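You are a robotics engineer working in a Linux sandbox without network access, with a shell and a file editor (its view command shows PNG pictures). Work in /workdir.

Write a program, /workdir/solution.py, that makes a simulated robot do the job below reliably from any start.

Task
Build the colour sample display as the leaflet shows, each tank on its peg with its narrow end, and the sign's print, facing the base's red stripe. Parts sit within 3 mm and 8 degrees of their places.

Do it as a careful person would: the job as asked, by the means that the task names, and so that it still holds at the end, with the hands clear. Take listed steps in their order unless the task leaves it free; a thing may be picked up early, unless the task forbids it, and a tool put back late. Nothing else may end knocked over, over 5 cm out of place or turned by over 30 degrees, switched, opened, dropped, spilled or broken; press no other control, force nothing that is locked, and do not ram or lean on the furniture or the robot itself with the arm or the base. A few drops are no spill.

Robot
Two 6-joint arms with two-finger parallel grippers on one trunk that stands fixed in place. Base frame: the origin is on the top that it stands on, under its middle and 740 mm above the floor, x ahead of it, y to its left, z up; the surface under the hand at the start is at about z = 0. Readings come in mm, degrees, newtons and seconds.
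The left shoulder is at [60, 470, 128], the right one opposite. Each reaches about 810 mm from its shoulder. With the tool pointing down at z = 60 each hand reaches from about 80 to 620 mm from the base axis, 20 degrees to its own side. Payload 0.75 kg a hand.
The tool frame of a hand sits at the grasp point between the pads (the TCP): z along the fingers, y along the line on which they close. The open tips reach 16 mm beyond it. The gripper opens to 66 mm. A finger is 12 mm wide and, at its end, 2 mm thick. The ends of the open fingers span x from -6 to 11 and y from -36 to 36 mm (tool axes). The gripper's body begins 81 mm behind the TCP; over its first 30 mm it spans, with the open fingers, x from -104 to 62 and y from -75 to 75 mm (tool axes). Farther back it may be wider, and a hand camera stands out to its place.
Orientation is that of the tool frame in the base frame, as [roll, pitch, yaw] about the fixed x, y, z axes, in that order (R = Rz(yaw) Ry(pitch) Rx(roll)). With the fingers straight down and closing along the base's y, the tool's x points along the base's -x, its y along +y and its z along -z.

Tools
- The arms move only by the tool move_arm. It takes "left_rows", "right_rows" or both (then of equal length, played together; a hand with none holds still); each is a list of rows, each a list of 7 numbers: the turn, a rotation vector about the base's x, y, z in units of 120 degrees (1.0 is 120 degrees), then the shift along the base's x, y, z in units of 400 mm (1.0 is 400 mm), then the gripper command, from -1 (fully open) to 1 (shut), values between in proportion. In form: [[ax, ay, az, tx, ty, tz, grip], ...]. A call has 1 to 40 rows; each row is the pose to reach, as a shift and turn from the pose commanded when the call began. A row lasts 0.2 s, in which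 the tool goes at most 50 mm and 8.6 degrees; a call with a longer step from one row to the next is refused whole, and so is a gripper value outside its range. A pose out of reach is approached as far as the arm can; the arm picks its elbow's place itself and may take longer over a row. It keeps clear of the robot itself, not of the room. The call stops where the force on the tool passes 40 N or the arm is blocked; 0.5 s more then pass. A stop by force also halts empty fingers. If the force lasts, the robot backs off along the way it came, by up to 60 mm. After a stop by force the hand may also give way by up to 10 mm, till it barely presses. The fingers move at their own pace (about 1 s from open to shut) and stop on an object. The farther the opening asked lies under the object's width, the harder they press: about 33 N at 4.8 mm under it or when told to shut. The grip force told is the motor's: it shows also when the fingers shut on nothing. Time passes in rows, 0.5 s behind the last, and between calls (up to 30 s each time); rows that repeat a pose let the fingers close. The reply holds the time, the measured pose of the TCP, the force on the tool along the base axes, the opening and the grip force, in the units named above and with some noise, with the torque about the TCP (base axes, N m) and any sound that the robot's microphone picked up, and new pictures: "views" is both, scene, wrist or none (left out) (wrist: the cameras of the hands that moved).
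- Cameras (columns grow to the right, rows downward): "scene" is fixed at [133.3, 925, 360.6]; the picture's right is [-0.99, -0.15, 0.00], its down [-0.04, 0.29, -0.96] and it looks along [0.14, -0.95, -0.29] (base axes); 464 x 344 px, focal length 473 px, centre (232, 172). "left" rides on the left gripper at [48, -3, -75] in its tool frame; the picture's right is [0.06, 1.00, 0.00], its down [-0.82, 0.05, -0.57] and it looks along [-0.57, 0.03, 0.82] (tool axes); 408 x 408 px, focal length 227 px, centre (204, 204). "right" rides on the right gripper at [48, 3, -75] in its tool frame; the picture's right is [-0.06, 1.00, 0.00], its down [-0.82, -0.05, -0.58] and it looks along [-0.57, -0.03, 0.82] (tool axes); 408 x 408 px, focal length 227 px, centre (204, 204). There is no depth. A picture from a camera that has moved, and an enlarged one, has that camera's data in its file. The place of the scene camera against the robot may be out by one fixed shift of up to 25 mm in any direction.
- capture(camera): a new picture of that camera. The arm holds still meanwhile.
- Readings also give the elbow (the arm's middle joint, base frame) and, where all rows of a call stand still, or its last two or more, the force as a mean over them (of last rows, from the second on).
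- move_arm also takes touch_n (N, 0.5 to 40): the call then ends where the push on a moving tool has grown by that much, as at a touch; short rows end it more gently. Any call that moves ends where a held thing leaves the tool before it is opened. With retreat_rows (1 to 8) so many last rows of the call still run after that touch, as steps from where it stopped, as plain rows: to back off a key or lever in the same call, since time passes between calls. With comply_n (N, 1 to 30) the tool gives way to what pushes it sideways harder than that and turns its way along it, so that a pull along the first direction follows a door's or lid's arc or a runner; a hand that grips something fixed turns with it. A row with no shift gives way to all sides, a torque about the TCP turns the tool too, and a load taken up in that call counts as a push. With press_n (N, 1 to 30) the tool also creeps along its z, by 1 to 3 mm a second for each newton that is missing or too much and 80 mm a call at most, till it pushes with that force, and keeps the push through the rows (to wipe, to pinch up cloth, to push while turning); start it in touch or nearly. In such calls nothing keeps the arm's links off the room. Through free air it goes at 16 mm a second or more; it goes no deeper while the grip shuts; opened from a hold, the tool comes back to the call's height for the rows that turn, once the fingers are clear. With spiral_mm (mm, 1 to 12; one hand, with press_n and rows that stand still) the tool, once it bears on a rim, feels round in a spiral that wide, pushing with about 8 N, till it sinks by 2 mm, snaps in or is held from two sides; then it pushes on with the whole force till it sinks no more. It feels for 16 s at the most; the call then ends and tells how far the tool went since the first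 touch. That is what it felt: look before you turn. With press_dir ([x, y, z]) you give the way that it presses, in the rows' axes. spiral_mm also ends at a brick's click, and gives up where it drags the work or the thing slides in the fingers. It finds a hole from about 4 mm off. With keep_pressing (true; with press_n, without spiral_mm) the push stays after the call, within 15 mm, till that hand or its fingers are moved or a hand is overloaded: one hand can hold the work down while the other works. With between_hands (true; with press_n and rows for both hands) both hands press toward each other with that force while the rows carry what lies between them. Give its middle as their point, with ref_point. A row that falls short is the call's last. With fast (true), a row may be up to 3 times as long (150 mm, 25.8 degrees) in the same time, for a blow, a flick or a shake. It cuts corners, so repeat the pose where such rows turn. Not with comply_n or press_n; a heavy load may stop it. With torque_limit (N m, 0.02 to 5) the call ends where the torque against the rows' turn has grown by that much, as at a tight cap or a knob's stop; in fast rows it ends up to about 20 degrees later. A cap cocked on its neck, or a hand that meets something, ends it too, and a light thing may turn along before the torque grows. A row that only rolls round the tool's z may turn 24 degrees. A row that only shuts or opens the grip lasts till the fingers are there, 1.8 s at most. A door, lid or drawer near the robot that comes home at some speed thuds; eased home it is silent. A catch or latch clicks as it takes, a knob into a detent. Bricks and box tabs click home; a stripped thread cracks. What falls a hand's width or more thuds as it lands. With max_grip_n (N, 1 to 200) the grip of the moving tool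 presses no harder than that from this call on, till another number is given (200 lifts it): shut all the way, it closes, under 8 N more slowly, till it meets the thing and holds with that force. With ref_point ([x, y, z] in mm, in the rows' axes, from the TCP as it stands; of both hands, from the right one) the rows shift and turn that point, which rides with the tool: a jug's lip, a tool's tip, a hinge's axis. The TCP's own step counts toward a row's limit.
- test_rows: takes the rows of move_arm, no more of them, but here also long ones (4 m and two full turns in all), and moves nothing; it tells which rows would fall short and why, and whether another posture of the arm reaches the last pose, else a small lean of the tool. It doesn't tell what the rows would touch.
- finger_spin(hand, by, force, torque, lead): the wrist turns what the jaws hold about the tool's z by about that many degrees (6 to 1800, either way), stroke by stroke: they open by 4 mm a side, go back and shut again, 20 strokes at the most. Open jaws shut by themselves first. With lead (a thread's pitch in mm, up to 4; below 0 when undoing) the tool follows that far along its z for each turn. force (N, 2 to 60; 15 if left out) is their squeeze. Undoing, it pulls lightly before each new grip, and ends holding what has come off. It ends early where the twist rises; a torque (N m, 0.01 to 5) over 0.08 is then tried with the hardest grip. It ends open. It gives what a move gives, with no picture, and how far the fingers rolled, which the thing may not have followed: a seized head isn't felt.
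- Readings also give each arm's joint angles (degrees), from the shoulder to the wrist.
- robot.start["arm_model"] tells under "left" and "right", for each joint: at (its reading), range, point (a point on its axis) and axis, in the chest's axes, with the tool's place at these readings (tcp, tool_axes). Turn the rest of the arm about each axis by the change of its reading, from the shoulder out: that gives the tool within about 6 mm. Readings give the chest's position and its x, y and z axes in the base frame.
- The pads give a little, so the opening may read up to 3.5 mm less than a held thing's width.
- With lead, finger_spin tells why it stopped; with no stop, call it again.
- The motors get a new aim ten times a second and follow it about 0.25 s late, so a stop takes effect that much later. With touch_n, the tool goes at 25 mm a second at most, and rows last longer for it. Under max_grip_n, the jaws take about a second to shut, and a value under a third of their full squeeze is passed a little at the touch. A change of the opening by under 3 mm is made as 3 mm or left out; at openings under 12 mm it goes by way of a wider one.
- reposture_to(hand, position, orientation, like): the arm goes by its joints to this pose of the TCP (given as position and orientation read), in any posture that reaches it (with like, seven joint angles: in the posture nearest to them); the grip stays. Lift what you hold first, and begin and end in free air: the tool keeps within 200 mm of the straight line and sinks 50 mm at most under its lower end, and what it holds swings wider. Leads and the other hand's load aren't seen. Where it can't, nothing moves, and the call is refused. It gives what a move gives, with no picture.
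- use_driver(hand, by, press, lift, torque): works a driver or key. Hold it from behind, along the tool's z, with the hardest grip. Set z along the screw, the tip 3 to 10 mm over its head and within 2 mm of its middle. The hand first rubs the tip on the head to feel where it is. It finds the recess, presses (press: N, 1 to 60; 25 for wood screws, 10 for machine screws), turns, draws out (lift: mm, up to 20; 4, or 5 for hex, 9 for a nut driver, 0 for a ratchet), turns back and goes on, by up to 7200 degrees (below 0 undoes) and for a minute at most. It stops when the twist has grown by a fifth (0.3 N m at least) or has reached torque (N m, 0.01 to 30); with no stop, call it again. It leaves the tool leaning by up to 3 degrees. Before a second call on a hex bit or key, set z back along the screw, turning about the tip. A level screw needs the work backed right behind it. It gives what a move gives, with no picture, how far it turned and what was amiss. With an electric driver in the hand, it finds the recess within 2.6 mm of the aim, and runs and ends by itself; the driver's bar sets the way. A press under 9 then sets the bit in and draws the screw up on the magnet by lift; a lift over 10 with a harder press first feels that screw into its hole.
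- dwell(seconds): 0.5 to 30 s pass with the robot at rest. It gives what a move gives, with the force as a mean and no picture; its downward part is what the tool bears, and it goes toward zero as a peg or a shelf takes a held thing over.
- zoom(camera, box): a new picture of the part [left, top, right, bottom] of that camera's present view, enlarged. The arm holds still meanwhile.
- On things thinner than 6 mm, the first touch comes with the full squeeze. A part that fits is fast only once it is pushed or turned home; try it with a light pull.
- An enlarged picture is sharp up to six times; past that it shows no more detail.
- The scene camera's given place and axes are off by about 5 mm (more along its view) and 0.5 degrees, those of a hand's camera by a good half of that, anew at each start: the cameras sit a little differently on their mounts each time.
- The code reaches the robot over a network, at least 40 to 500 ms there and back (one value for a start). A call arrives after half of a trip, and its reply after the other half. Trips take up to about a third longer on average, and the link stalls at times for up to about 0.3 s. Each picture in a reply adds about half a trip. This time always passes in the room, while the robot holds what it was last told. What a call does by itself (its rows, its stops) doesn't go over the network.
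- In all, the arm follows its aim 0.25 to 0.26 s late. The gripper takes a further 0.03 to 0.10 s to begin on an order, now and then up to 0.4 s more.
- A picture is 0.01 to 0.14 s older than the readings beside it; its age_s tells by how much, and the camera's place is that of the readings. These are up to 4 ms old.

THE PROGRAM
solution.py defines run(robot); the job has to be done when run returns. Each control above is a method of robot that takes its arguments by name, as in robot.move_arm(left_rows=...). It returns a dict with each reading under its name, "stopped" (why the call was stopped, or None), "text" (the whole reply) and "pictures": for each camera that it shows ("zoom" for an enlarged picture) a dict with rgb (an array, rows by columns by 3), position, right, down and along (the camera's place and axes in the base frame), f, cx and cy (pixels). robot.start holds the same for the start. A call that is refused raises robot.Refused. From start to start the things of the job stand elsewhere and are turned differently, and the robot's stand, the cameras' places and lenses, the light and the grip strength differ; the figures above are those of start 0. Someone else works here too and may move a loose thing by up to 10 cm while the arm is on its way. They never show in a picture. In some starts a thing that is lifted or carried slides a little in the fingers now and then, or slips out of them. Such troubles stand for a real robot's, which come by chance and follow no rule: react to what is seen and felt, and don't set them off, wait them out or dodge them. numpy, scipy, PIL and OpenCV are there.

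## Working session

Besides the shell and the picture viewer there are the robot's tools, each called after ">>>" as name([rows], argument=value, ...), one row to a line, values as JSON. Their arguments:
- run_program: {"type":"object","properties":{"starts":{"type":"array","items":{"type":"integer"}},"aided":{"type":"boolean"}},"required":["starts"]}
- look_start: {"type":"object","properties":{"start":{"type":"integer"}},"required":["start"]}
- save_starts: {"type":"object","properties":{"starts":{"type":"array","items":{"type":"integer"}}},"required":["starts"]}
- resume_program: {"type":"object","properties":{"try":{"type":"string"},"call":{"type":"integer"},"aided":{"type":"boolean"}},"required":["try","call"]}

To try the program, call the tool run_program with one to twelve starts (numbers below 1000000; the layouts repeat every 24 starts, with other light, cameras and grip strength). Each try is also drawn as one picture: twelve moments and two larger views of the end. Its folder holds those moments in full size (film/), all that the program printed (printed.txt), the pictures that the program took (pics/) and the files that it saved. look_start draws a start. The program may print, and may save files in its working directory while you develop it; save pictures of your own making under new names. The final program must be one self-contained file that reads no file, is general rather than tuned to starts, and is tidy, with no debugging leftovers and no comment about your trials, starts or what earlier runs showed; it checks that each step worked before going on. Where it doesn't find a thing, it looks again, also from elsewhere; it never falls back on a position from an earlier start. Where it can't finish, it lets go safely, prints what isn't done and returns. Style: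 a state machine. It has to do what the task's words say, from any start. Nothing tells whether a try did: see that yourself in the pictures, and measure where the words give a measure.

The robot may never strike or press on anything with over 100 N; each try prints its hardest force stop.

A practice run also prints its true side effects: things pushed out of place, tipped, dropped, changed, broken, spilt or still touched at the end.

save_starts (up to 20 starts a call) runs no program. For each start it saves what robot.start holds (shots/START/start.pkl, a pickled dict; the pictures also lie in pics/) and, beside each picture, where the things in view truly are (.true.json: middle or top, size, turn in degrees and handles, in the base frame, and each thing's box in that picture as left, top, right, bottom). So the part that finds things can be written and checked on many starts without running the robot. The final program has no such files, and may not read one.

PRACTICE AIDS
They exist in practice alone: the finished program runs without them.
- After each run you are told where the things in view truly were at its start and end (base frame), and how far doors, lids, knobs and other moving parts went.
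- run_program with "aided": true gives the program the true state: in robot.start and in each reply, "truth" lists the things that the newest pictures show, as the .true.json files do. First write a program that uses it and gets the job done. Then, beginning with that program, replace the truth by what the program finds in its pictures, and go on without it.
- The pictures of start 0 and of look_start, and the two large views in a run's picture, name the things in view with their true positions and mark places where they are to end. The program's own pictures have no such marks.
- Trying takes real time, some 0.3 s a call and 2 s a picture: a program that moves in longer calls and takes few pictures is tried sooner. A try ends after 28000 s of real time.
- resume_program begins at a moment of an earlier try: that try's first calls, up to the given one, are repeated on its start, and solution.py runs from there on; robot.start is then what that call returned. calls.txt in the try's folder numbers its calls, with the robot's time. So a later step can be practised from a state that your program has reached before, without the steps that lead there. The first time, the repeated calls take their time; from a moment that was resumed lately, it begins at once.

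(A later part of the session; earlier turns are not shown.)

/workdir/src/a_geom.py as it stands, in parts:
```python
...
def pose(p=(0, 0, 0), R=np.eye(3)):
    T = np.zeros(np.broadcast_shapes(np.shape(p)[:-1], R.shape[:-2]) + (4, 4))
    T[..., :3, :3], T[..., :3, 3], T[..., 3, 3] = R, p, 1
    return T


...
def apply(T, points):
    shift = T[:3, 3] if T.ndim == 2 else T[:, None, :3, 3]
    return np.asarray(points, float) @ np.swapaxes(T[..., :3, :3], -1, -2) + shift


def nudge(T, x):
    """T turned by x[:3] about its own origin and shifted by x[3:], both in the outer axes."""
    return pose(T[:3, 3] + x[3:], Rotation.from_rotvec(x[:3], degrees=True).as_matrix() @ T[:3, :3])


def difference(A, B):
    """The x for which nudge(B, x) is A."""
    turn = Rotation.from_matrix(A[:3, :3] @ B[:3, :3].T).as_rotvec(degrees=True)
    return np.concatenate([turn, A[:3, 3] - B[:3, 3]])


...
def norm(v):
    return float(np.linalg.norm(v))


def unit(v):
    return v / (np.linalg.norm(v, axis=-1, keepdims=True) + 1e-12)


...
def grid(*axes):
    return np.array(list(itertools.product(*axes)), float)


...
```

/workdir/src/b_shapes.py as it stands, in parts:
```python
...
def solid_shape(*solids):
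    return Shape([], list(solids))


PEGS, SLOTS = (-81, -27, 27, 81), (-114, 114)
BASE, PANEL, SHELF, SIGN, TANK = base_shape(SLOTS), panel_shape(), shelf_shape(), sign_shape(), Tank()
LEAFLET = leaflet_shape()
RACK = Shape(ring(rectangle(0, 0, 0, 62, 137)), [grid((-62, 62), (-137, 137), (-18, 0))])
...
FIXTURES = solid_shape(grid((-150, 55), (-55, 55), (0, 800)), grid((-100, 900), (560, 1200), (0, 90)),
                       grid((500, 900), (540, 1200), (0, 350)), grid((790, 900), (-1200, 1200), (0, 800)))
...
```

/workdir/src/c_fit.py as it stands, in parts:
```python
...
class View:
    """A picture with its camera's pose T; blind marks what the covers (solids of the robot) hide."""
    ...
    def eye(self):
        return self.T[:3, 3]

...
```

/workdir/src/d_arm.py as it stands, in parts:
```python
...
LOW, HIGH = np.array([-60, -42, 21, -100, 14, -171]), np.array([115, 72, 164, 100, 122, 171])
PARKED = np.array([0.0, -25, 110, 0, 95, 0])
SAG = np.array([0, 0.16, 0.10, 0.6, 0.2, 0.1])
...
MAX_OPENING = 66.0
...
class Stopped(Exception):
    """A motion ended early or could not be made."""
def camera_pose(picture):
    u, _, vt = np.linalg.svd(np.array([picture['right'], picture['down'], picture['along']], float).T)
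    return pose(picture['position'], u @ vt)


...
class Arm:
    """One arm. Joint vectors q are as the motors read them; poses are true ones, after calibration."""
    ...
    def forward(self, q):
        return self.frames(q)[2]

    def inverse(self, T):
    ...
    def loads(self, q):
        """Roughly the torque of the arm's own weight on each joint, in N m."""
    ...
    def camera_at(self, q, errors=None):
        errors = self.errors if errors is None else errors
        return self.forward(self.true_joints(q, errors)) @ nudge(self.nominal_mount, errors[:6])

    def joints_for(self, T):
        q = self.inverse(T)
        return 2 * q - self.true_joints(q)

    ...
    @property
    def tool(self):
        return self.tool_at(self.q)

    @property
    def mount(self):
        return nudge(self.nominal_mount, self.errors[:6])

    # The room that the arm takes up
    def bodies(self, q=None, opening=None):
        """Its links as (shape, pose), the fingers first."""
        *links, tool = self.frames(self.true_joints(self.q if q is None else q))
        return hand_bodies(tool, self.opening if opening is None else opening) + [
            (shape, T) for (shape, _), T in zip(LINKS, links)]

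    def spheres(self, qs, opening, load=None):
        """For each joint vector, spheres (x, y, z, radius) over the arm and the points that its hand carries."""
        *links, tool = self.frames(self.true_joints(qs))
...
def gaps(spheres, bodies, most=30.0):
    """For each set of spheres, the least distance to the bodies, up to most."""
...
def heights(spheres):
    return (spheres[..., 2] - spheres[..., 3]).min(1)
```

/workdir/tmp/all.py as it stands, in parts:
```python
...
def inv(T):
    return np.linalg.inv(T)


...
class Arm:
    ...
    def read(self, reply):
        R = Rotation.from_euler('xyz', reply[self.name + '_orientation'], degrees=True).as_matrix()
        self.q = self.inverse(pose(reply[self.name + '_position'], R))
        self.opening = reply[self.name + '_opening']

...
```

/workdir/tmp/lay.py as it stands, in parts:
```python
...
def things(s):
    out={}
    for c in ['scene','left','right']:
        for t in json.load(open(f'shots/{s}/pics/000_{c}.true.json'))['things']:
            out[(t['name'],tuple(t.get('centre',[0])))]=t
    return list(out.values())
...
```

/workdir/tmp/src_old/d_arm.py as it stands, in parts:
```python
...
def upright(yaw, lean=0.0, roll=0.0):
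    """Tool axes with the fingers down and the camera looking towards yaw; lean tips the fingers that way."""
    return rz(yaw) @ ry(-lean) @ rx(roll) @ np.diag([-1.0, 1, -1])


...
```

```bash
cd /workdir && cat dev/build.py dev/lib.py dev/log.py dev/rec.py dev/t5.py tmp/mont.py tmp/lay.py
```

```text
import sys,glob
src=''.join(open(f).read() for f in sorted(glob.glob('/workdir/src/*.py')))
if len(sys.argv)>1:
    src+='\n\n'+open('/workdir/dev/rec.py').read()+'\n\n'+open(sys.argv[1]).read()
open('/workdir/solution.py','w').write(src)
import sys,glob,os
sys.path[:0]=['/workdir/dev','/workdir/tmp']
exec(compile(''.join(open(f).read() for f in sorted(glob.glob('/workdir/src/*.py'))),'/workdir/tmp/all.py','exec'))
open('/workdir/tmp/all.py','w').write(''.join(open(f).read() for f in sorted(glob.glob('/workdir/src/*.py'))))
import log,time,pickle,json
from mont import mont
np.set_printoptions(precision=2,suppress=True,linewidth=200)
def camT(p):
    u,_,v=np.linalg.svd(np.array([p['right'],p['down'],p['along']],float).T);return pose(p['position'],u@v)
def draw(view,bodies,k=1,others=(),sp=4):
    im=cv2.resize(view.rgb,None,fx=k,fy=k,interpolation=cv2.INTER_CUBIC)
    for i,(sh,T) in enumerate(bodies):
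        P,n=outline(view,sh,T,[b for j,b in enumerate(bodies) if j!=i]+list(others),sp)
        if not len(P): continue
        uv=view.project(apply(T,P));o,w=view.edges_across(uv,n,2)
        for u,oo,ww in zip(uv,o,w):
            x,y=np.round((u+.5)*k-.5).astype(int);im[y:y+1+(k>1),x:x+1+(k>1)]=(0,255,0) if ww>.3 and abs(oo)<1.2 else (255,0,255)
    return im
import pickle,glob,zlib,os,json,numpy as np
from PIL import Image
def rundir(run):
    a,_,b=str(run).partition('_');return glob.glob(f'/workdir/runs/{int(a):03d}_start{b or "*"}')[0]
class Pic(dict):
    def __missing__(s,k):
        if k=='rgb': return np.array(Image.open(s['file']).convert('RGB'))
        raise KeyError(k)
def read(run):
    d=rundir(run);L=[]
    with open(d+'/log.pkl','rb') as f:
        while True:
            try: L.append(pickle.load(f))
            except (EOFError,pickle.UnpicklingError): break
    c=d+'/crc.json'
    if os.path.exists(c): m={int(k):v for k,v in json.load(open(c)).items()}
    else:
        m={zlib.crc32(np.array(Image.open(f).convert('RGB'))[::7,::7].tobytes()):f for f in glob.glob(d+'/pics/*.png')}
        json.dump(m,open(c,'w'))
    for n,k,r in L:
        for cam,p in r.get('pictures',{}).items(): r['pictures'][cam]=Pic(p,file=m.get(p['crc']))
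    return L
class Recorder:
    """development only: logs every call"""
    def __init__(s, robot):
        s._r = robot; s.start = robot.start; s.Refused = robot.Refused
        s._f = open('log.pkl', 'wb'); s._put('start', {}, robot.start)
    def _put(s, name, kw, r):
        import pickle, zlib
        d = dict(r)
        d['pictures'] = {c: {**{k: v for k, v in p.items() if k != 'rgb'}, 'crc': zlib.crc32(p['rgb'][::7, ::7].tobytes())} for c, p in r.get('pictures', {}).items()}
        pickle.dump((name, kw, d), s._f); s._f.flush()
    def note(s, *a):
        import pickle
        pickle.dump(('note', a, {}), s._f); s._f.flush()
    def __getattr__(s, name):
        def call(**kw):
            r = getattr(s._r, name)(**kw); s._put(name, kw, r); return r
        return call
from lib import *
import k0
def lever(h,q):
    # gravity torque proxies for shoulder, elbow, forearm roll, wrist pitch
    s=k0.SG[h];R1=rz(s*q[0]);R2=R1@ry(q[1]);e=R2@[59.55,0,300];R3=R2@ry(q[2]);w=e+R3@[0,0,300];R4=R3@rz(s*q[3]);R6=R4@ry(q[4])@rz(s*q[5]);g=w+R6@[-10,0,100]
    pts=[(e*.6,.8),((e+w)/2,.9),(g,.9)]
    def tq(ax,o,P): return sum(m*np.cross(p-o,[0,0,-9.81e-3])@ax for p,m in P)
    return np.array([0,tq(R1[:,1],0*e,pts),tq(R1[:,1],e,pts[1:]),s*tq(R3[:,2],w,pts[2:]),tq(R4[:,1],w,pts[2:]),s*tq(R6[:,2],w,pts[2:])])
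for run in ('6_0','6_24'):
  O=pickle.load(open(f'tmp/cal{run}.pkl','rb'))
  for h in ('left','right'):
    S=[o for o in O if o['kind']=='pose' and o['h']==h and o['Q']>.88]
    M=np.mean([inv(o['tool'])@o['cam'] for o in S],0);u,_,v=np.linalg.svd(M[:3,:3]);M[:3,:3]=u@v
    for o in S: o['qr']=k0.ik(h,o['tool']);o['lv']=lever(h,o['qr']);o['W']=np.linalg.cholesky(np.linalg.inv(o['cov']+np.diag([.05]*3+[.3]*3)**2)).T
    print(run,h,len(S),'mount',M[:3,3],rotvec(M[:3,:3]),np.std([(inv(o['tool'])@o['cam'])[:3,3] for o in S],0))
    T0=pose((227,12,20),rz(-170))
    for name,use in (('mount',[1,0,0,0,0]),('+off',[1,1,0,0,0]),('+flex',[1,1,1,0,0]),('+back',[1,1,1,1,0]),('+gain',[1,1,1,1,1])):
        sc=np.r_[np.r_[[.5]*3,[3]*3]*use[0],np.ones(6)*2*use[1],np.ones(6)*1*use[2],np.ones(6)*.5*use[3],np.ones(6)*.02*use[4],[.1,.1,.5,.5,.5,.2]]
        def res(z,raw=False):
            x=z*sc;r=[]
            for o in S:
                q=o['qr']+x[6:12]+x[12:18]*o['lv']+x[18:24]*np.sign(o['q']-o['qprev'])+x[24:30]*o['qr']
                C=k0.fk(h,q)@nudge(M,x[:6]);pred=o['cam']@inv(C)@nudge(T0,x[30:]);d=difference(o['T'],pred)
                r.append(d if raw else o['W']@d)
            return np.array(r) if raw else np.r_[np.concatenate(r),z]
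        r=least_squares(res,np.zeros(36),loss='soft_l1');x=r.x*sc
        print('  ',name,'cost %.0f'%r.cost,'rms',res(r.x,True).std(0))
        if name in('+flex','+gain'): print('      mount',x[:6],'off',x[6:12],'flex',x[12:18],'\n      back',x[18:24],'gain',x[24:30]*100,'base',x[30:])
    E=np.array([o['qr']-o['cmd'] for o in S]);
    for j in range(6):
        A=np.array([[1,o['lv'][j],np.sign(o['q']-o['qprev'])[j]] for o in S]);c=np.linalg.lstsq(A,E[:,j],rcond=None)[0];print('   servo',j,c,'res %.2f'%np.std(E[:,j]-A@c),'lev',A[:,1].min().round(1),A[:,1].max().round(1))
import sys,numpy as np,cv2,glob
from PIL import Image
def mont(files,out,cols=4,scale=1,rot=False):
    ims=[]
    for f in files:
        im=np.array(Image.open(f).convert('RGB')) if isinstance(f,str) else f
        if rot: im=im[::-1,::-1]
        im=cv2.resize(np.ascontiguousarray(im),None,fx=scale,fy=scale,interpolation=cv2.INTER_CUBIC if scale>=1 else cv2.INTER_AREA)
        if isinstance(f,str): cv2.putText(im,f.split('/')[-1][:-4],(4,14),0,0.45,(255,255,0),1)
        ims.append(im)
    h=max(i.shape[0] for i in ims);w=max(i.shape[1] for i in ims)
    while len(ims)%cols: ims.append(np.zeros((h,w,3),np.uint8))
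    ims=[np.pad(i,((0,h-i.shape[0]),(0,w-i.shape[1]),(0,0))) for i in ims]
    Image.fromarray(np.vstack([np.hstack(ims[r:r+cols]) for r in range(0,len(ims),cols)])).save(out)
if __name__=='__main__':
    run,sel=sys.argv[1],sys.argv[2]
    cols=int(sys.argv[3]) if len(sys.argv)>3 else 4
    sc=float(sys.argv[4]) if len(sys.argv)>4 else 1
    sys.path.insert(0,'/workdir/dev');from log import rundir;d=rundir(run)
    files=[]
    for s in sel.split(','):
        a,b=(s.split('-')+[s])[:2]
        for n in range(int(a),int(b)+1): files+=sorted(glob.glob(f'{d}/pics/{n:03d}_*.png'))
    mont(files,'/workdir/tmp/m.png',cols,sc,len(sys.argv)>5)
import json,collections
def things(s):
    out={}
    for c in ['scene','left','right']:
        for t in json.load(open(f'shots/{s}/pics/000_{c}.true.json'))['things']:
            out[(t['name'],tuple(t.get('centre',[0])))]=t
    return list(out.values())
if __name__=='__main__':
  names=collections.Counter()
  for s in range(40):
    for t in things(s): names[(t['name'],tuple(t['size']),tuple(k for k in t if k!='box'))]+=1
  for n in names.items(): print(n)
  for s in range(26):
    T=things(s)
    print('---',s)
    for nm in ['base','panel','sign','rack','pegged','rest','leaflet','tank']:
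        print('  ',nm,' '.join(f"({t['centre'][0]:.0f},{t['centre'][1]:.0f},{t['centre'][2]:.0f} y{t['yaw']:.0f}"+(f" t{t['tilt']}" if t['tilt'] else '')+")" for t in T if nm in t['name']))
```

```bash
cd /workdir && cat dev/x2.py dev/x3.py && cat shots/0/pics/000_scene.true.json | head -c 3000
```

```text
import time
np.set_printoptions(precision=2,suppress=True,linewidth=200)
def zoomat(robot,a,P,half):
    C=a.camera_at(a.q);l=apply(inv(C),P);u,v=l[:2]/l[2]*226.7+204
    u=int(np.clip(u,half,408-half));v=int(np.clip(v,half,408-half))
    robot.note('zoom',a.name,C,a.tool,L.tool,R.tool)
    return robot.zoom(camera=a.name,box=[u-half,v-half,u+half,v+half])
def jgo(a,T,**k):
    if a.room(T)<3: print('room',T[:3,3],a.room(T));return
    a.follow([a.joints_for(T)],**k)
def run(robot):
    global L,R
    robot=Recorder(robot);t=time.time()
    L,R=Arm(robot,'left'),Arm(robot,'right')
    L.errors=np.r_[0.08,-0.05,0.02,-1.69,2.03,2.09,0.7,1.05-.04*8,1.36-.43*4,-2.51,0.05,-1.08,-.04,-.43,-.12,.5]
    R.errors=np.r_[0.24,-0.19,0.05,1.27,-2.2,-0.97,-0.68,0.01-.08,0.41-.32,1.08,0.5,0.13,-.01,-.08,-.07,.02]
    jgo(L,pose([300,200,200],upright(-90,45)))
    O=np.array([364,-290,13.])
    for p,yaw,lean in (([310,-360,60],39,40),([300,-240,70],-51,40),([360,-290,90],0,0),([400,-340,60],129,30)):
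        jgo(R,pose(np.add(p,[0,0,50]),upright(yaw,lean)));jgo(R,pose(p,upright(yaw,lean)));zoomat(robot,R,O,55);jgo(R,pose(np.add(p,[0,0,50]),upright(yaw,lean)))
    shown=False
    for name,P,flip,y,z,force in (('orange',pose((364,-290,0),rz(129)),-90,6,19,200),('purple',pose((284,-338,0),rz(-86)),90,6,22,12),('green',pose((208,-266,0),rz(-85)),90,6,22,200),('white',pose((457,-351,0),rz(-11)),90,2,19,12),('black',pose((418,-428,0),rz(107)),-90,10,25,200)):
        G=P@pose((0,y,z),upright(flip))
        R.grip=-0.5;jgo(R,shifted(G,[0,0,70]));R.go(shifted(G,[0,0,20]));R.go(shifted(G,[0,0,4]),speed=.5);R.go(G,speed=.3)
        e=difference(R.tool,G);R.set_opening(0,max_grip_n=force);o=[R.opening,R.grip_force]
        ok=True
        for h in (15,50):
            ok=ok and R.go(shifted(G,[0,0,h]),speed=.5);o+=[R.opening]
        zoomat(robot,R,apply(R.tool,[0,0,8]),100)
        robot.dwell(seconds=4)
        ok=ok and R.go(shifted(G,[0,0,55]));o+=[R.opening]
        zoomat(robot,R,apply(R.tool,[0,0,8]),100)
        print(name,e,o,ok)
        if ok and not shown:
            shown=True
            R.go(shifted(G,[0,0,120]));jgo(R,pose([300,-20,230],upright(90,70)));zoomat(robot,L,R.tool[:3,3],34)
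            jgo(R,pose([300,-20,230],upright(90,45,)));zoomat(robot,L,R.tool[:3,3],34)
            jgo(R,pose([300,-20,230],upright(0,0,0)));zoomat(robot,L,R.tool[:3,3],34)
            jgo(R,shifted(G,[0,0,100]));zoomat(robot,R,apply(R.tool,[0,0,8]),100)
        R.go(shifted(G,[0,0,-1]),speed=.5);R.set_opening(50);R.go(shifted(G,[0,0,70]))
    print(time.time()-t)
import time,os
np.set_printoptions(precision=2,suppress=True,linewidth=200)
def step(a,T,F,rows,dead,turnw):
    x=difference(T,a.tool)
    J=np.array([difference(a.forward(a.q+d*.01),a.forward(a.q))/.01 for d in np.eye(6)]).T
    w=np.r_[[turnw]*3,1,1,.5]
    free=np.ones(6,bool)
    for _ in range(3):
        dq=np.zeros(6)
        if free.any():
            A=J[:,free]*w[:,None];dq[free]=np.linalg.solve(A.T@A+.3*np.eye(free.sum()),A.T@(w*x))
        free&=~((dq*a.slack<0)&(abs(dq)*np.linalg.norm(J*w[:,None],axis=0)<dead))
    dq*=free
    d=dq+np.sign(dq)*np.maximum(F-a.slack*np.sign(dq),0)
    q=a.q;a.send([a.aim+d*(k+1)/rows for k in range(rows)])
    a.slack=np.clip(a.slack+d-(a.q-q),-F*1.2,F*1.2)
def run(robot):
    robot=Recorder(robot);t=time.time();v=int(os.getcwd().split('start')[-1])
    rng=np.random.default_rng(v)
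    a=Arm(robot,'right');F=np.array([.17,.42,.4,.05,.08,.15])
    rows,dead,turnw,Fk,st=[(1,.5,1.5,1,2),(3,.5,1.5,1,2),(2,.0,4,1,2),(2,.8,.8,1,2),(2,.5,1.5,.5,2),(2,.5,1.5,1,3.5)][v%6];out=[]
    for n in range(14):
        while True:
            G=pose([rng.uniform(200,420),rng.uniform(-250,-60),rng.uniform(170,200)],upright(rng.uniform(-180,180),rng.uniform(-15,15)))
            if a.room(G)>8 and a.room(shifted(G,[0,0,50]))>8: break
        a.follow([a.joints_for(shifted(G,[0,0,45]))]);q=a.q;a.go(shifted(G,[0,0,12]),speed=.4)
        a.slack=F*Fk*np.clip((a.q-q)/.3,-1,1)
        G=shifted(G,np.r_[rng.normal(0,1,2),0]);tr=[]
        for k in range(14):
            e=difference(a.tool,G);tr.append(e[3:])
            lat=norm(e[3:5])
            if e[5]<1.2 and lat<.7: break
            h=max(e[5]-max(st,e[5]*.4),0 if lat<1 else 2) if e[5]>1.2 else e[5]-.3
            step(a,shifted(G,[0,0,h]),F*Fk,rows,dead,turnw)
        step(a,shifted(G,[0,0,-3.5]),F*Fk,rows,dead,turnw);e2=difference(a.tool,G)
        robot.note('trace',tr,e2)
        out.append((k,lat,norm(e[:3]),norm(e2[3:5]),e2[5]))
    out=np.array(out);print(v,'calls',out[:,0].mean(),out[:,0].max(),'rot',out[:,2].mean().round(2),'after',np.sort(out[:,3]),'z',out[:,4].std().round(2),round(time.time()-t))
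{"time_s": 0.0, "things": [{"name": "black display base", "centre": [227.0, 12.0, 10.0], "size": [280.0, 176.0, 20.0], "yaw": -170.0, "tilt": 0, "foot_top_z": [0.0, 20.0], "box": [181, 184, 324, 223]}, {"name": "stepped side panel", "centre": [333.0, 395.0, 64.0], "size": [6.0, 146.0, 117.0], "yaw": -98.0, "tilt": 0, "foot_top_z": [5.0, 122.0], "box": [84, 209, 191, 301]}, {"name": "stepped side panel", "centre": [339.0, 440.0, 64.0], "size": [6.0, 146.0, 117.0], "yaw": -98.0, "tilt": 0, "foot_top_z": [5.0, 122.0], "box": [62, 222, 177, 321]}, {"name": "pegged shelf", "centre": [261.0, 238.0, 20.0], "size": [254.0, 56.0, 14.0], "yaw": 4.0, "tilt": 6, "foot_top_z": [0.0, 40.0], "box": [138, 226, 295, 266]}, {"name": "pegged shelf", "centre": [279.0, -164.0, 23.0], "size": [254.0, 56.0, 14.0], "yaw": 9.0, "tilt": 0, "foot_top_z": [16.0, 31.0], "box": [186, 167, 293, 178]}, {"name": "red sample tank", "centre": [427.0, -39.0, 13.0], "size": [29.0, 52.0, 27.0], "yaw": -91.0, "tilt": 0, "foot_top_z": [0.0, 27.0], "box": [154, 180, 177, 195]}, {"name": "orange sample tank", "centre": [364.0, -290.0, 13.0], "size": [29.0, 52.0, 27.0], "yaw": 129.0, "tilt": 0, "foot_top_z": [0.0, 27.0], "box": [206, 154, 224, 166]}, {"name": "yellow sample tank", "centre": [571.0, -222.0, 13.0], "size": [29.0, 52.0, 27.0], "yaw": -38.0, "tilt": 0, "foot_top_z": [0.0, 27.0]}, {"name": "green sample tank", "centre": [208.0, -266.0, 13.0], "size": [29.0, 52.0, 27.0], "yaw": -85.0, "tilt": 0, "foot_top_z": [0.0, 27.0], "box": [262, 159, 282, 169]}, {"name": "blue sample tank", "centre": [123.0, -280.0, 13.0], "size": [29.0, 52.0, 27.0], "yaw": 34.0, "tilt": 0, "foot_top_z": [0.0, 27.0], "box": [298, 160, 313, 173]}, {"name": "purple sample tank", "centre": [284.0, -338.0, 13.0], "size": [29.0, 52.0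, 27.0], "yaw": -86.0, "tilt": 0, "foot_top_z": [0.0, 27.0], "box": [237, 151, 256, 163]}, {"name": "black sample tank", "centre": [418.0, -428.0, 13.0], "size": [29.0, 52.0, 27.0], "yaw": 107.0, "tilt": 0, "foot_top_z": [0.0, 27.0], "box": [198, 142, 215, 152]}, {"name": "white sample tank", "centre": [457.0, -351.0, 13.0], "size": [29.0, 52.0, 27.0], "yaw": -11.0, "tilt": 0, "foot_top_z": [0.0, 27.0], "box": [180, 148, 193, 159]}, {"name": "teal header sign", "centre": [317.0, 352.0, 40.0], "size": [250.0, 3.0, 72.0], "yaw": -8.0, "tilt": 0, "foot_top_z": [4.0, 76.0], "box": [82, 226, 247, 291]}, {"name": "shelf rest", "centre": [279.0, -164.0, 8.0], "size": [170.0, 36.0, 16.0], "yaw": 9.0, "tilt": 0, "foot_top_z": [0.0, 16.0], "box": [204, 177, 275, 183]}, {"name": "shelf rest", "centre": [377.0, 231.0, 8.0], "size": [170.0, 36.0, 16.0], "yaw": -19.0, "tilt": 0, "foot_top_z": [0.0, 16.0], "box": [107, 225, 120, 231]}]}
```

View /workdir/start0/pics/000_scene.png

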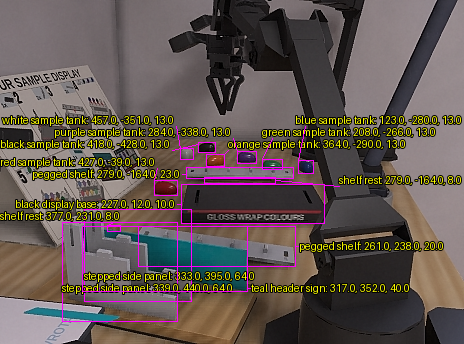

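View /workdir/runs/009_start0/film.png

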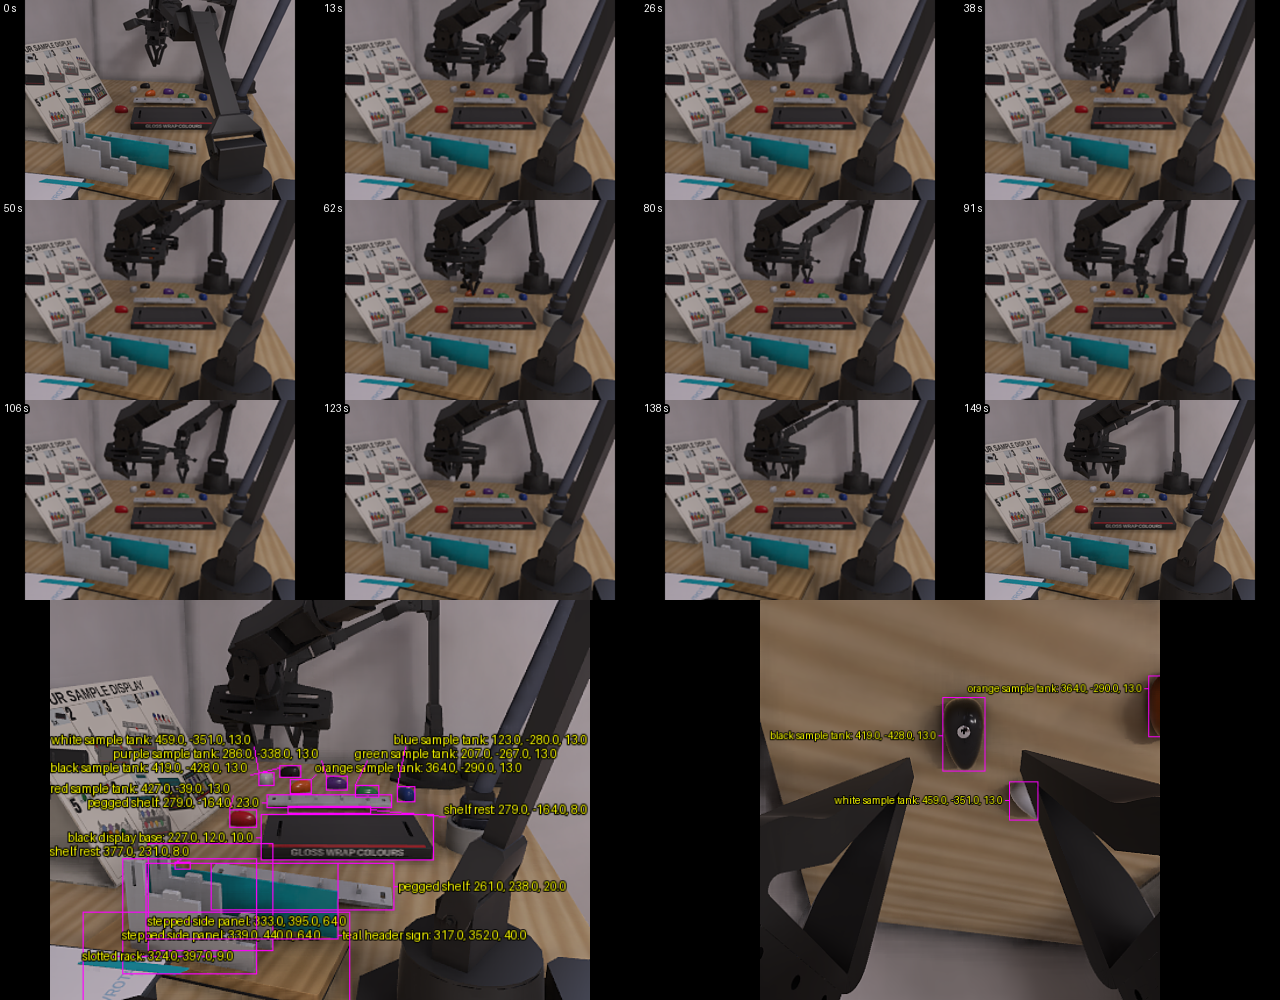

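```bash
cd /workdir && cat > tmp/q.py <<'E'
import sys;sys.path.insert(0,'dev')
from lib import *
L=log.read('9_0')
seen=set()
for n,k,r in L:
    if n not in seen and n!='note':
        seen.add(n);print(n,k if n!='move_arm' else '',[x for x in r if x not in('text','arm_model')])
        for c,p in r['pictures'].items(): print('   ',c,{a:(np.round(b,4) if a!='file' else 0) for a,b in p.items() if a not in('crc',) and not isinstance(b,str)},p['rgb'].shape)
L=log.read('6_0')
for n,k,r in L:
    if n=='capture': print(n,k,list(r));break
import lay
for s in range(24):
    T=lay.things(s)
    print(s,[(t['centre'][:2],t['yaw']) for t in T if 'leaflet' in t['name']],end=';')
E
python3 tmp/q.py
```

```text
start {} ['stopped', 'time', 'left_position', 'left_orientation', 'left_wrist_force', 'left_torque', 'left_opening', 'left_grip_force', 'left_joint angles', 'left_elbow', 'right_position', 'right_orientation', 'right_wrist_force', 'right_torque', 'right_opening', 'right_grip_force', 'right_joint angles', 'right_elbow', 'chest position', 'chest axes', 'pictures']
    scene {'position': array([133.3, 925. , 360.6]), 'right': array([-0.99, -0.15,  0.  ]), 'down': array([-0.04,  0.29, -0.96]), 'along': array([ 0.14, -0.95, -0.29]), 'f': np.float64(472.6), 'cx': np.float64(232.0), 'cy': np.float64(172.0), 'age_s': np.float64(0.103)} (344, 464, 3)
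    right {'position': array([ 271.3, -323.9,  329.1]), 'right': array([ 0.06,  1.  , -0.01]), 'down': array([ 0.82, -0.04,  0.56]), 'along': array([ 0.56, -0.04, -0.83]), 'f': np.float64(226.7), 'cx': np.float64(204.0), 'cy': np.float64(204.0), 'age_s': np.float64(0.053)} (408, 408, 3)
    left {'position': array([240.8,  -0.3, 285.9]), 'right': array([-0.05,  1.  ,  0.02]), 'down': array([0.82, 0.03, 0.57]), 'along': array([ 0.57,  0.05, -0.82]), 'f': np.float64(226.7), 'cx': np.float64(204.0), 'cy': np.float64(204.0), 'age_s': np.float64(0.052)} (408, 408, 3)
move_arm  ['stopped', 'time', 'left_position', 'left_orientation', 'left_wrist_force', 'left_torque', 'left_opening', 'left_grip_force', 'left_joint angles', 'left_elbow', 'right_position', 'right_orientation', 'right_wrist_force', 'right_torque', 'right_opening', 'right_grip_force', 'right_joint angles', 'right_elbow', "left joints allow a turn about the tool's z of", 'chest position', 'chest axes', 'pictures']
zoom {'camera': 'right', 'box': [180, 121, 290, 231]} ['stopped', '3.71 times; it has an f, cx and cy of its own', 'pictures']
    zoom {'position': array([ 241.1, -413.2,   82.9]), 'right': array([-0.61,  0.8 ,  0.02]), 'down': array([0.23, 0.15, 0.96]), 'along': array([ 0.76,  0.59, -0.27]), 'f': np.float64(841.0), 'cx': np.float64(89.0), 'cy': np.float64(307.9), 'age_s': np.float64(0.028)} (408, 408, 3)
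dwell {'seconds': 4} ['stopped', 'time', 'left_position', 'left_orientation', 'left_wrist_force', 'left_mean force', 'left_torque', 'left_opening', 'left_grip_force', 'left_joint angles', 'left_elbow', 'right_position', 'right_orientation', 'right_wrist_force', 'right_mean force', 'right_torque', 'right_opening', 'right_grip_force', 'right_joint angles', 'right_elbow', 'chest position', 'chest axes', 'pictures']
0 [];1 [([655.0, -35.0], -88.0)];2 [];3 [];4 [];5 [];6 [];7 [];8 [];9 [];10 [([659.0, 9.0], -93.0)];11 [([646.0, 17.0], -89.0)];12 [];13 [([591.0, 71.0], -93.0)];14 [];15 [];16 [];17 [([641.0, 89.0], -94.0)];18 [];19 [];20 [];21 [([621.0, 8.0], -90.0)];22 [([581.0, 52.0], -90.0)];23 [];
```

```bash
cd /workdir && cat > src/e_cell.py <<'E'


# ----------------------------------------------------------------------------------------------
# The work cell: what stands where, getting about in it, and looking at it
# ----------------------------------------------------------------------------------------------
MARGIN, FLOOR_MARGIN = 16.0, 45.0
UNSEEN_TABLE = solid_shape(grid((-20, 760), (-640, 520), (0, 130)))
UNSEEN_LEAFLET = solid_shape(np.vstack([grid((450, 800), (-290, 340), [0]), grid((635, 800), (-290, 340), [270])]))


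class Thing:
    """Something on the table. T is None while its place is unknown."""

    def __init__(self, name, shape):
        self.name, self.shape = name, shape
        self.T = self.holder = None
        self.seated = False

    @property
    def body(self):
        return self.shape, self.T if self.holder is None else self.holder.tool @ inv(self.holder.grasp)


class Cell:
    """Both arms and what is known of the things."""

    def __init__(self, robot):
        self.robot = robot
        self.arms = self.left, self.right = Arm(robot, 'left'), Arm(robot, 'right')
        self.left.other, self.right.other = self.right, self.left
        self.base, self.rack = Thing('base', BASE), Thing('rack', RACK)
        self.leaflet, self.sign = Thing('leaflet', LEAFLET), Thing('sign', SIGN)
        self.panels = [Thing('side panel', PANEL) for _ in range(2)]
        self.shelves = [Thing('shelf', SHELF) for _ in range(2)]
        self.tanks = [Thing(colour + ' tank', TANK) for colour in UPPER_ROW + LOWER_ROW]
        self.parts = self.panels + self.shelves + self.tanks + [self.sign]
        self.things = [self.base, self.rack, self.leaflet] + self.parts
        self.surveyed = False
        self.rng = np.random.default_rng(0)

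    def bodies(self, *skip):
        return [thing.body for thing in self.things if thing.T is not None and thing not in skip]

    def obstacles(self, *skip):
        unseen = [UNSEEN_TABLE] * (not self.surveyed) + [UNSEEN_LEAFLET] * (self.leaflet.T is None)
        return self.bodies(*skip) + [(shape, np.eye(4)) for shape in [FIXTURES] + unseen]

    def clearance(self, arm, qs, opening=None, alone=False):
        """For each joint vector, the room round the arm and its load. MARGIN is enough to travel."""
        load = None if arm.part is None else apply(inv(arm.grasp), arm.part.shape.skin)
        spheres = arm.spheres(qs, arm.opening if opening is None else opening, load)
        room = np.minimum(gaps(spheres, self.obstacles(arm.part)), heights(spheres) * MARGIN / FLOOR_MARGIN)
        return room if alone else np.minimum(room, gaps(spheres, arm.other.bodies(), 60.0) / 2)

    # Getting about
    def passable(self, arm, a, b, ends):
        """Whether the straight way between two joint vectors is clear. Next to the route's ends, less room will do."""
        qs = np.linspace(a, b, int((abs(b - a) * LEVERS).sum() / 18) + 2)
        corners = apply(arm.forward(qs), HAND_REACH)
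        need = MARGIN
        for q, room in ends:
            away = np.linalg.norm(corners - apply(arm.forward(q), HAND_REACH), axis=2).max(1)
            need = np.minimum(need, room - 1.5 + 0.15 * away)
        return all((self.clearance(arm, qs[k::4]) >= need[k::4]).all() for k in (2, 0, 1, 3) if k < len(qs))

    def route(self, arm, goal):
        """Joint vectors that lead to the goal through free air, or None."""
        def hoisted(q, angle):
            return np.clip(q + angle * np.array([0, -1, 0, 0, 1, 0]), LOW + 2, HIGH - 2) if angle else q

        def ways():
            for angle in (0, 5, 10, 18, 30, 45):
                yield [hoisted(start, angle), hoisted(goal, angle)]
                high = min(start[1], goal[1]) - angle
                yield [hoisted(start, start[1] - high), hoisted(goal, goal[1] - high)]
            for _ in range(60):
                first, last = (hoisted(q, self.rng.choice([0, 6, 12, 20, 35])) for q in (start, goal))
                via = first + (last - first) * self.rng.random(6) + self.rng.normal(0, 14, 6) - 15 * np.eye(6)[1]
                yield [first, np.clip(via, LOW + 2, HIGH - 2), last]

        def passable(a, b):
            key = a.tobytes() + b.tobytes()
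            if key not in known:
                known[key] = self.passable(arm, a, b, ends)
            return known[key]

        start, known = arm.q, {}
        ends = list(zip((start, goal), self.clearance(arm, np.array([start, goal]))))
        for vias in ways():
            way = [start, *vias, goal]
            if all(passable(a, b) for a, b in zip(way, way[1:])):
                k = 1
                while k < len(way) - 1:
                    if passable(way[k - 1], way[k + 1]):
                        del way[k]
                    else:
                        k += 1
                return way[1:]
        return None

    def travel(self, arm, goal):
        """Takes the arm to a joint vector, after parking the other arm if that is in the way."""
        if abs(goal - arm.q).max() < 1:
            return
        spheres = arm.spheres(goal[None], MAX_OPENING)
        crowded = arm.other.part is None and gaps(spheres, arm.other.bodies(), 60.0)[0] < 2 * MARGIN
        way = None if crowded else self.route(arm, goal)
        if way is None and abs(arm.other.q - PARKED).max() > 5 and arm.other.part is None:
            self.follow(arm.other, self.route(arm.other, PARKED))
            way = self.route(arm, goal)
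        self.follow(arm, way)

    @staticmethod
    def follow(arm, way):
        if way is None:
            raise Stopped('no free way for the %s arm' % arm.name)
        for q in way:
            arm.follow(q[None])

    # Looking
    def look(self, arm, points=None):
        """A view from the arm's camera, enlarged round the points if any are given."""
        box = None if points is None else arm.box_round(points)
        if box is None:
            picture = self.robot.capture(camera=arm.name)['pictures'][arm.name]
        else:
            picture = self.robot.zoom(camera=arm.name, box=box)['pictures']['zoom']
        arm.q = arm.inverse(camera_pose(picture) @ inv(arm.nominal_mount))
        covers = [apply(T, solid) for shape, T in arm.bodies()[:2] + arm.bodies()[3:] + arm.other.bodies()
                  for solid in shape.solids]
        view = View(picture, arm.camera_at(arm.q), covers)
        view.arm, view.q = arm, arm.q
        return view

    def viewpoints(self, arm, points, distances, count=300, steepness=(35, 90)):
        """Joint vectors from which the camera has the points before it, with the share of them that it would see."""
        size = 12 * count
        yaw, lean, roll = (self.rng.uniform(*limits, size) for limits in ((-180, 180), (-35, 65), (-30, 30)))
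        R = upright(yaw, lean, roll)
        sight = R @ unit(np.array([-0.14, 0, 1]))
        eyes = points.mean(0) - sight * self.rng.uniform(*distances, (size, 1))
        tools = pose(eyes - R @ arm.mount[:3, 3], R)
        pitch = np.degrees(np.arcsin(-sight[:, 2]))
        qs = arm.joints_for(tools[(arm.room(tools) > 8) & (pitch > steepness[0]) & (pitch < steepness[1])][:count])
        if len(qs):
            qs = qs[self.clearance(arm, qs, alone=arm.other.part is None) >= MARGIN]
        return qs


LEVERS = np.array([9.0, 10, 7, 4, 4, 2.5])
HAND_REACH = np.array([(-120, 0, 60), (120, 0, 60), (0, 78, -90), (0, -78, -90)])
E
python3 - <<'E'
import re
p='/workdir/src/d_arm.py';s=open(p).read()
s=s.replace('''    # The room that the arm takes up
''','''    def box_round(self, points):
        """The square of the camera's picture that holds the points, or None if that is nearly all of it."""
        local = apply(inv(self.camera_at(self.q)), points)
        uv = np.clip(local[:, :2] / np.maximum(local[:, 2:], 1) * self.f + self.pixels / 2, 0, self.pixels)
        half = int(max(np.ptp(uv, axis=0).max() / 2 + 8, self.pixels / 12))
        u, v = np.clip((uv.min(0) + uv.max(0)) / 2, half, self.pixels - half).astype(int).tolist()
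        return [u - half, v - half, u + half, v + half] if half < 0.45 * self.pixels else None

    # The room that the arm takes up
''')
open(p,'w').write(s)
p='/workdir/src/b_shapes.py';s=open(p).read()
s=s.replace('''PEGS, SLOTS = (-81, -27, 27, 81), (-114, 114)
''','''# The leaflet's rows of tanks, from left to right for someone who faces the stripe.
UPPER_ROW, LOWER_ROW = ('blue', 'purple', 'black', 'white'), ('red', 'orange', 'yellow', 'green')
PEGS, SLOTS = (-81, -27, 27, 81), (-114, 114)
''')
open(p,'w').write(s)
E
cat > dev/x4.py <<'E'
import time
np.set_printoptions(precision=2,suppress=True,linewidth=200)
SURVEY=[(270,210,290,-60,0),(330,280,290,0,0),(270,400,290,0,-5),(260,330,290,180,0),(430,380,290,0,0)]
def run(robot):
    robot=Recorder(robot);c=Cell(robot)
    for arm in c.arms:
        if arm is c.right: c.travel(c.left,PARKED)
        for n,(x,y,z,yaw,lean) in enumerate(SURVEY):
            T=pose((x,-arm.side*y,z),upright(-arm.side*yaw,lean))
            if n==0: arm.grip=1.0
            if arm.room(T)<3: print('room',n,arm.room(T));continue
            c.travel(arm,arm.joints_for(T))
            v=c.look(arm);robot.note('view',arm.name,v.q,arm.opening,arm.other.q,arm.other.opening)
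            if n==1 and arm is c.left:
                T=pose((330,120,250),upright(-15,45));c.travel(arm,arm.joints_for(T))
                v=c.look(arm);robot.note('view',arm.name,v.q,arm.opening,arm.other.q,arm.other.opening)
E
python3 dev/build.py dev/x4.py && cat > dev/fake.py <<'E'
"""kinematic stand-in robot for offline checks"""
from lib import *
class Fake:
    class Refused(Exception): pass
    def __init__(s,start=0):
        s.start=pickle.load(open(f'/workdir/shots/{start}/start.pkl','rb'));s.r={k:v for k,v in s.start.items()};s.calls=0;s.rows=0
        s.arms={n:Arm(s,n) for n in('left','right')};s.cmd={n:a.forward(a.aim) for n,a in s.arms.items()}
    def move_arm(s,**k):
        s.calls+=1
        for n,a in s.arms.items():
            if n+'_rows' in k:
                rows=np.array(k[n+'_rows']);s.rows+=len(rows);assert len(rows)<=40
                Ts=[s.cmd[n]]+[nudge(s.cmd[n],r[:6]*([120]*3+[400]*3)) for r in rows]
                for A,B in zip(Ts,Ts[1:]): d=difference(A,B);assert norm(d[:3])<8.6 and norm(d[3:])<50,d
                s.cmd[n]=Ts[-1];q=a.inverse(Ts[-1]);a.q=q+SAG*a.loads(q);T=a.forward(a.q)
                s.r[n+'_position']=T[:3,3];s.r[n+'_orientation']=Rotation.from_matrix(T[:3,:3]).as_euler('xyz',degrees=True);s.r[n+'_opening']=33*(1-rows[-1][6])
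        return dict(s.r,stopped=None)
    def capture(s,camera):
        a=s.arms[camera];T=a.forward(a.q)@a.nominal_mount
        return {'pictures':{camera:dict(s.start['pictures'][camera],position=T[:3,3],right=T[:3,0],down=T[:3,1],along=T[:3,2])}}
    def note(s,*a): pass
E
cat > tmp/q.py <<'E'
import sys;sys.path.insert(0,'dev')
from fake import *
import lib
Recorder=lambda r:r
exec(open('dev/x4.py').read())
for s in (0,1,2):
    f=Fake(s);t=time.time();run(f);print(f.calls,f.rows,time.time()-t)
E
python3 tmp/q.py
```

```text
12 161 0.6527090072631836
12 161 0.6375176906585693
12 161 0.9342391490936279
```

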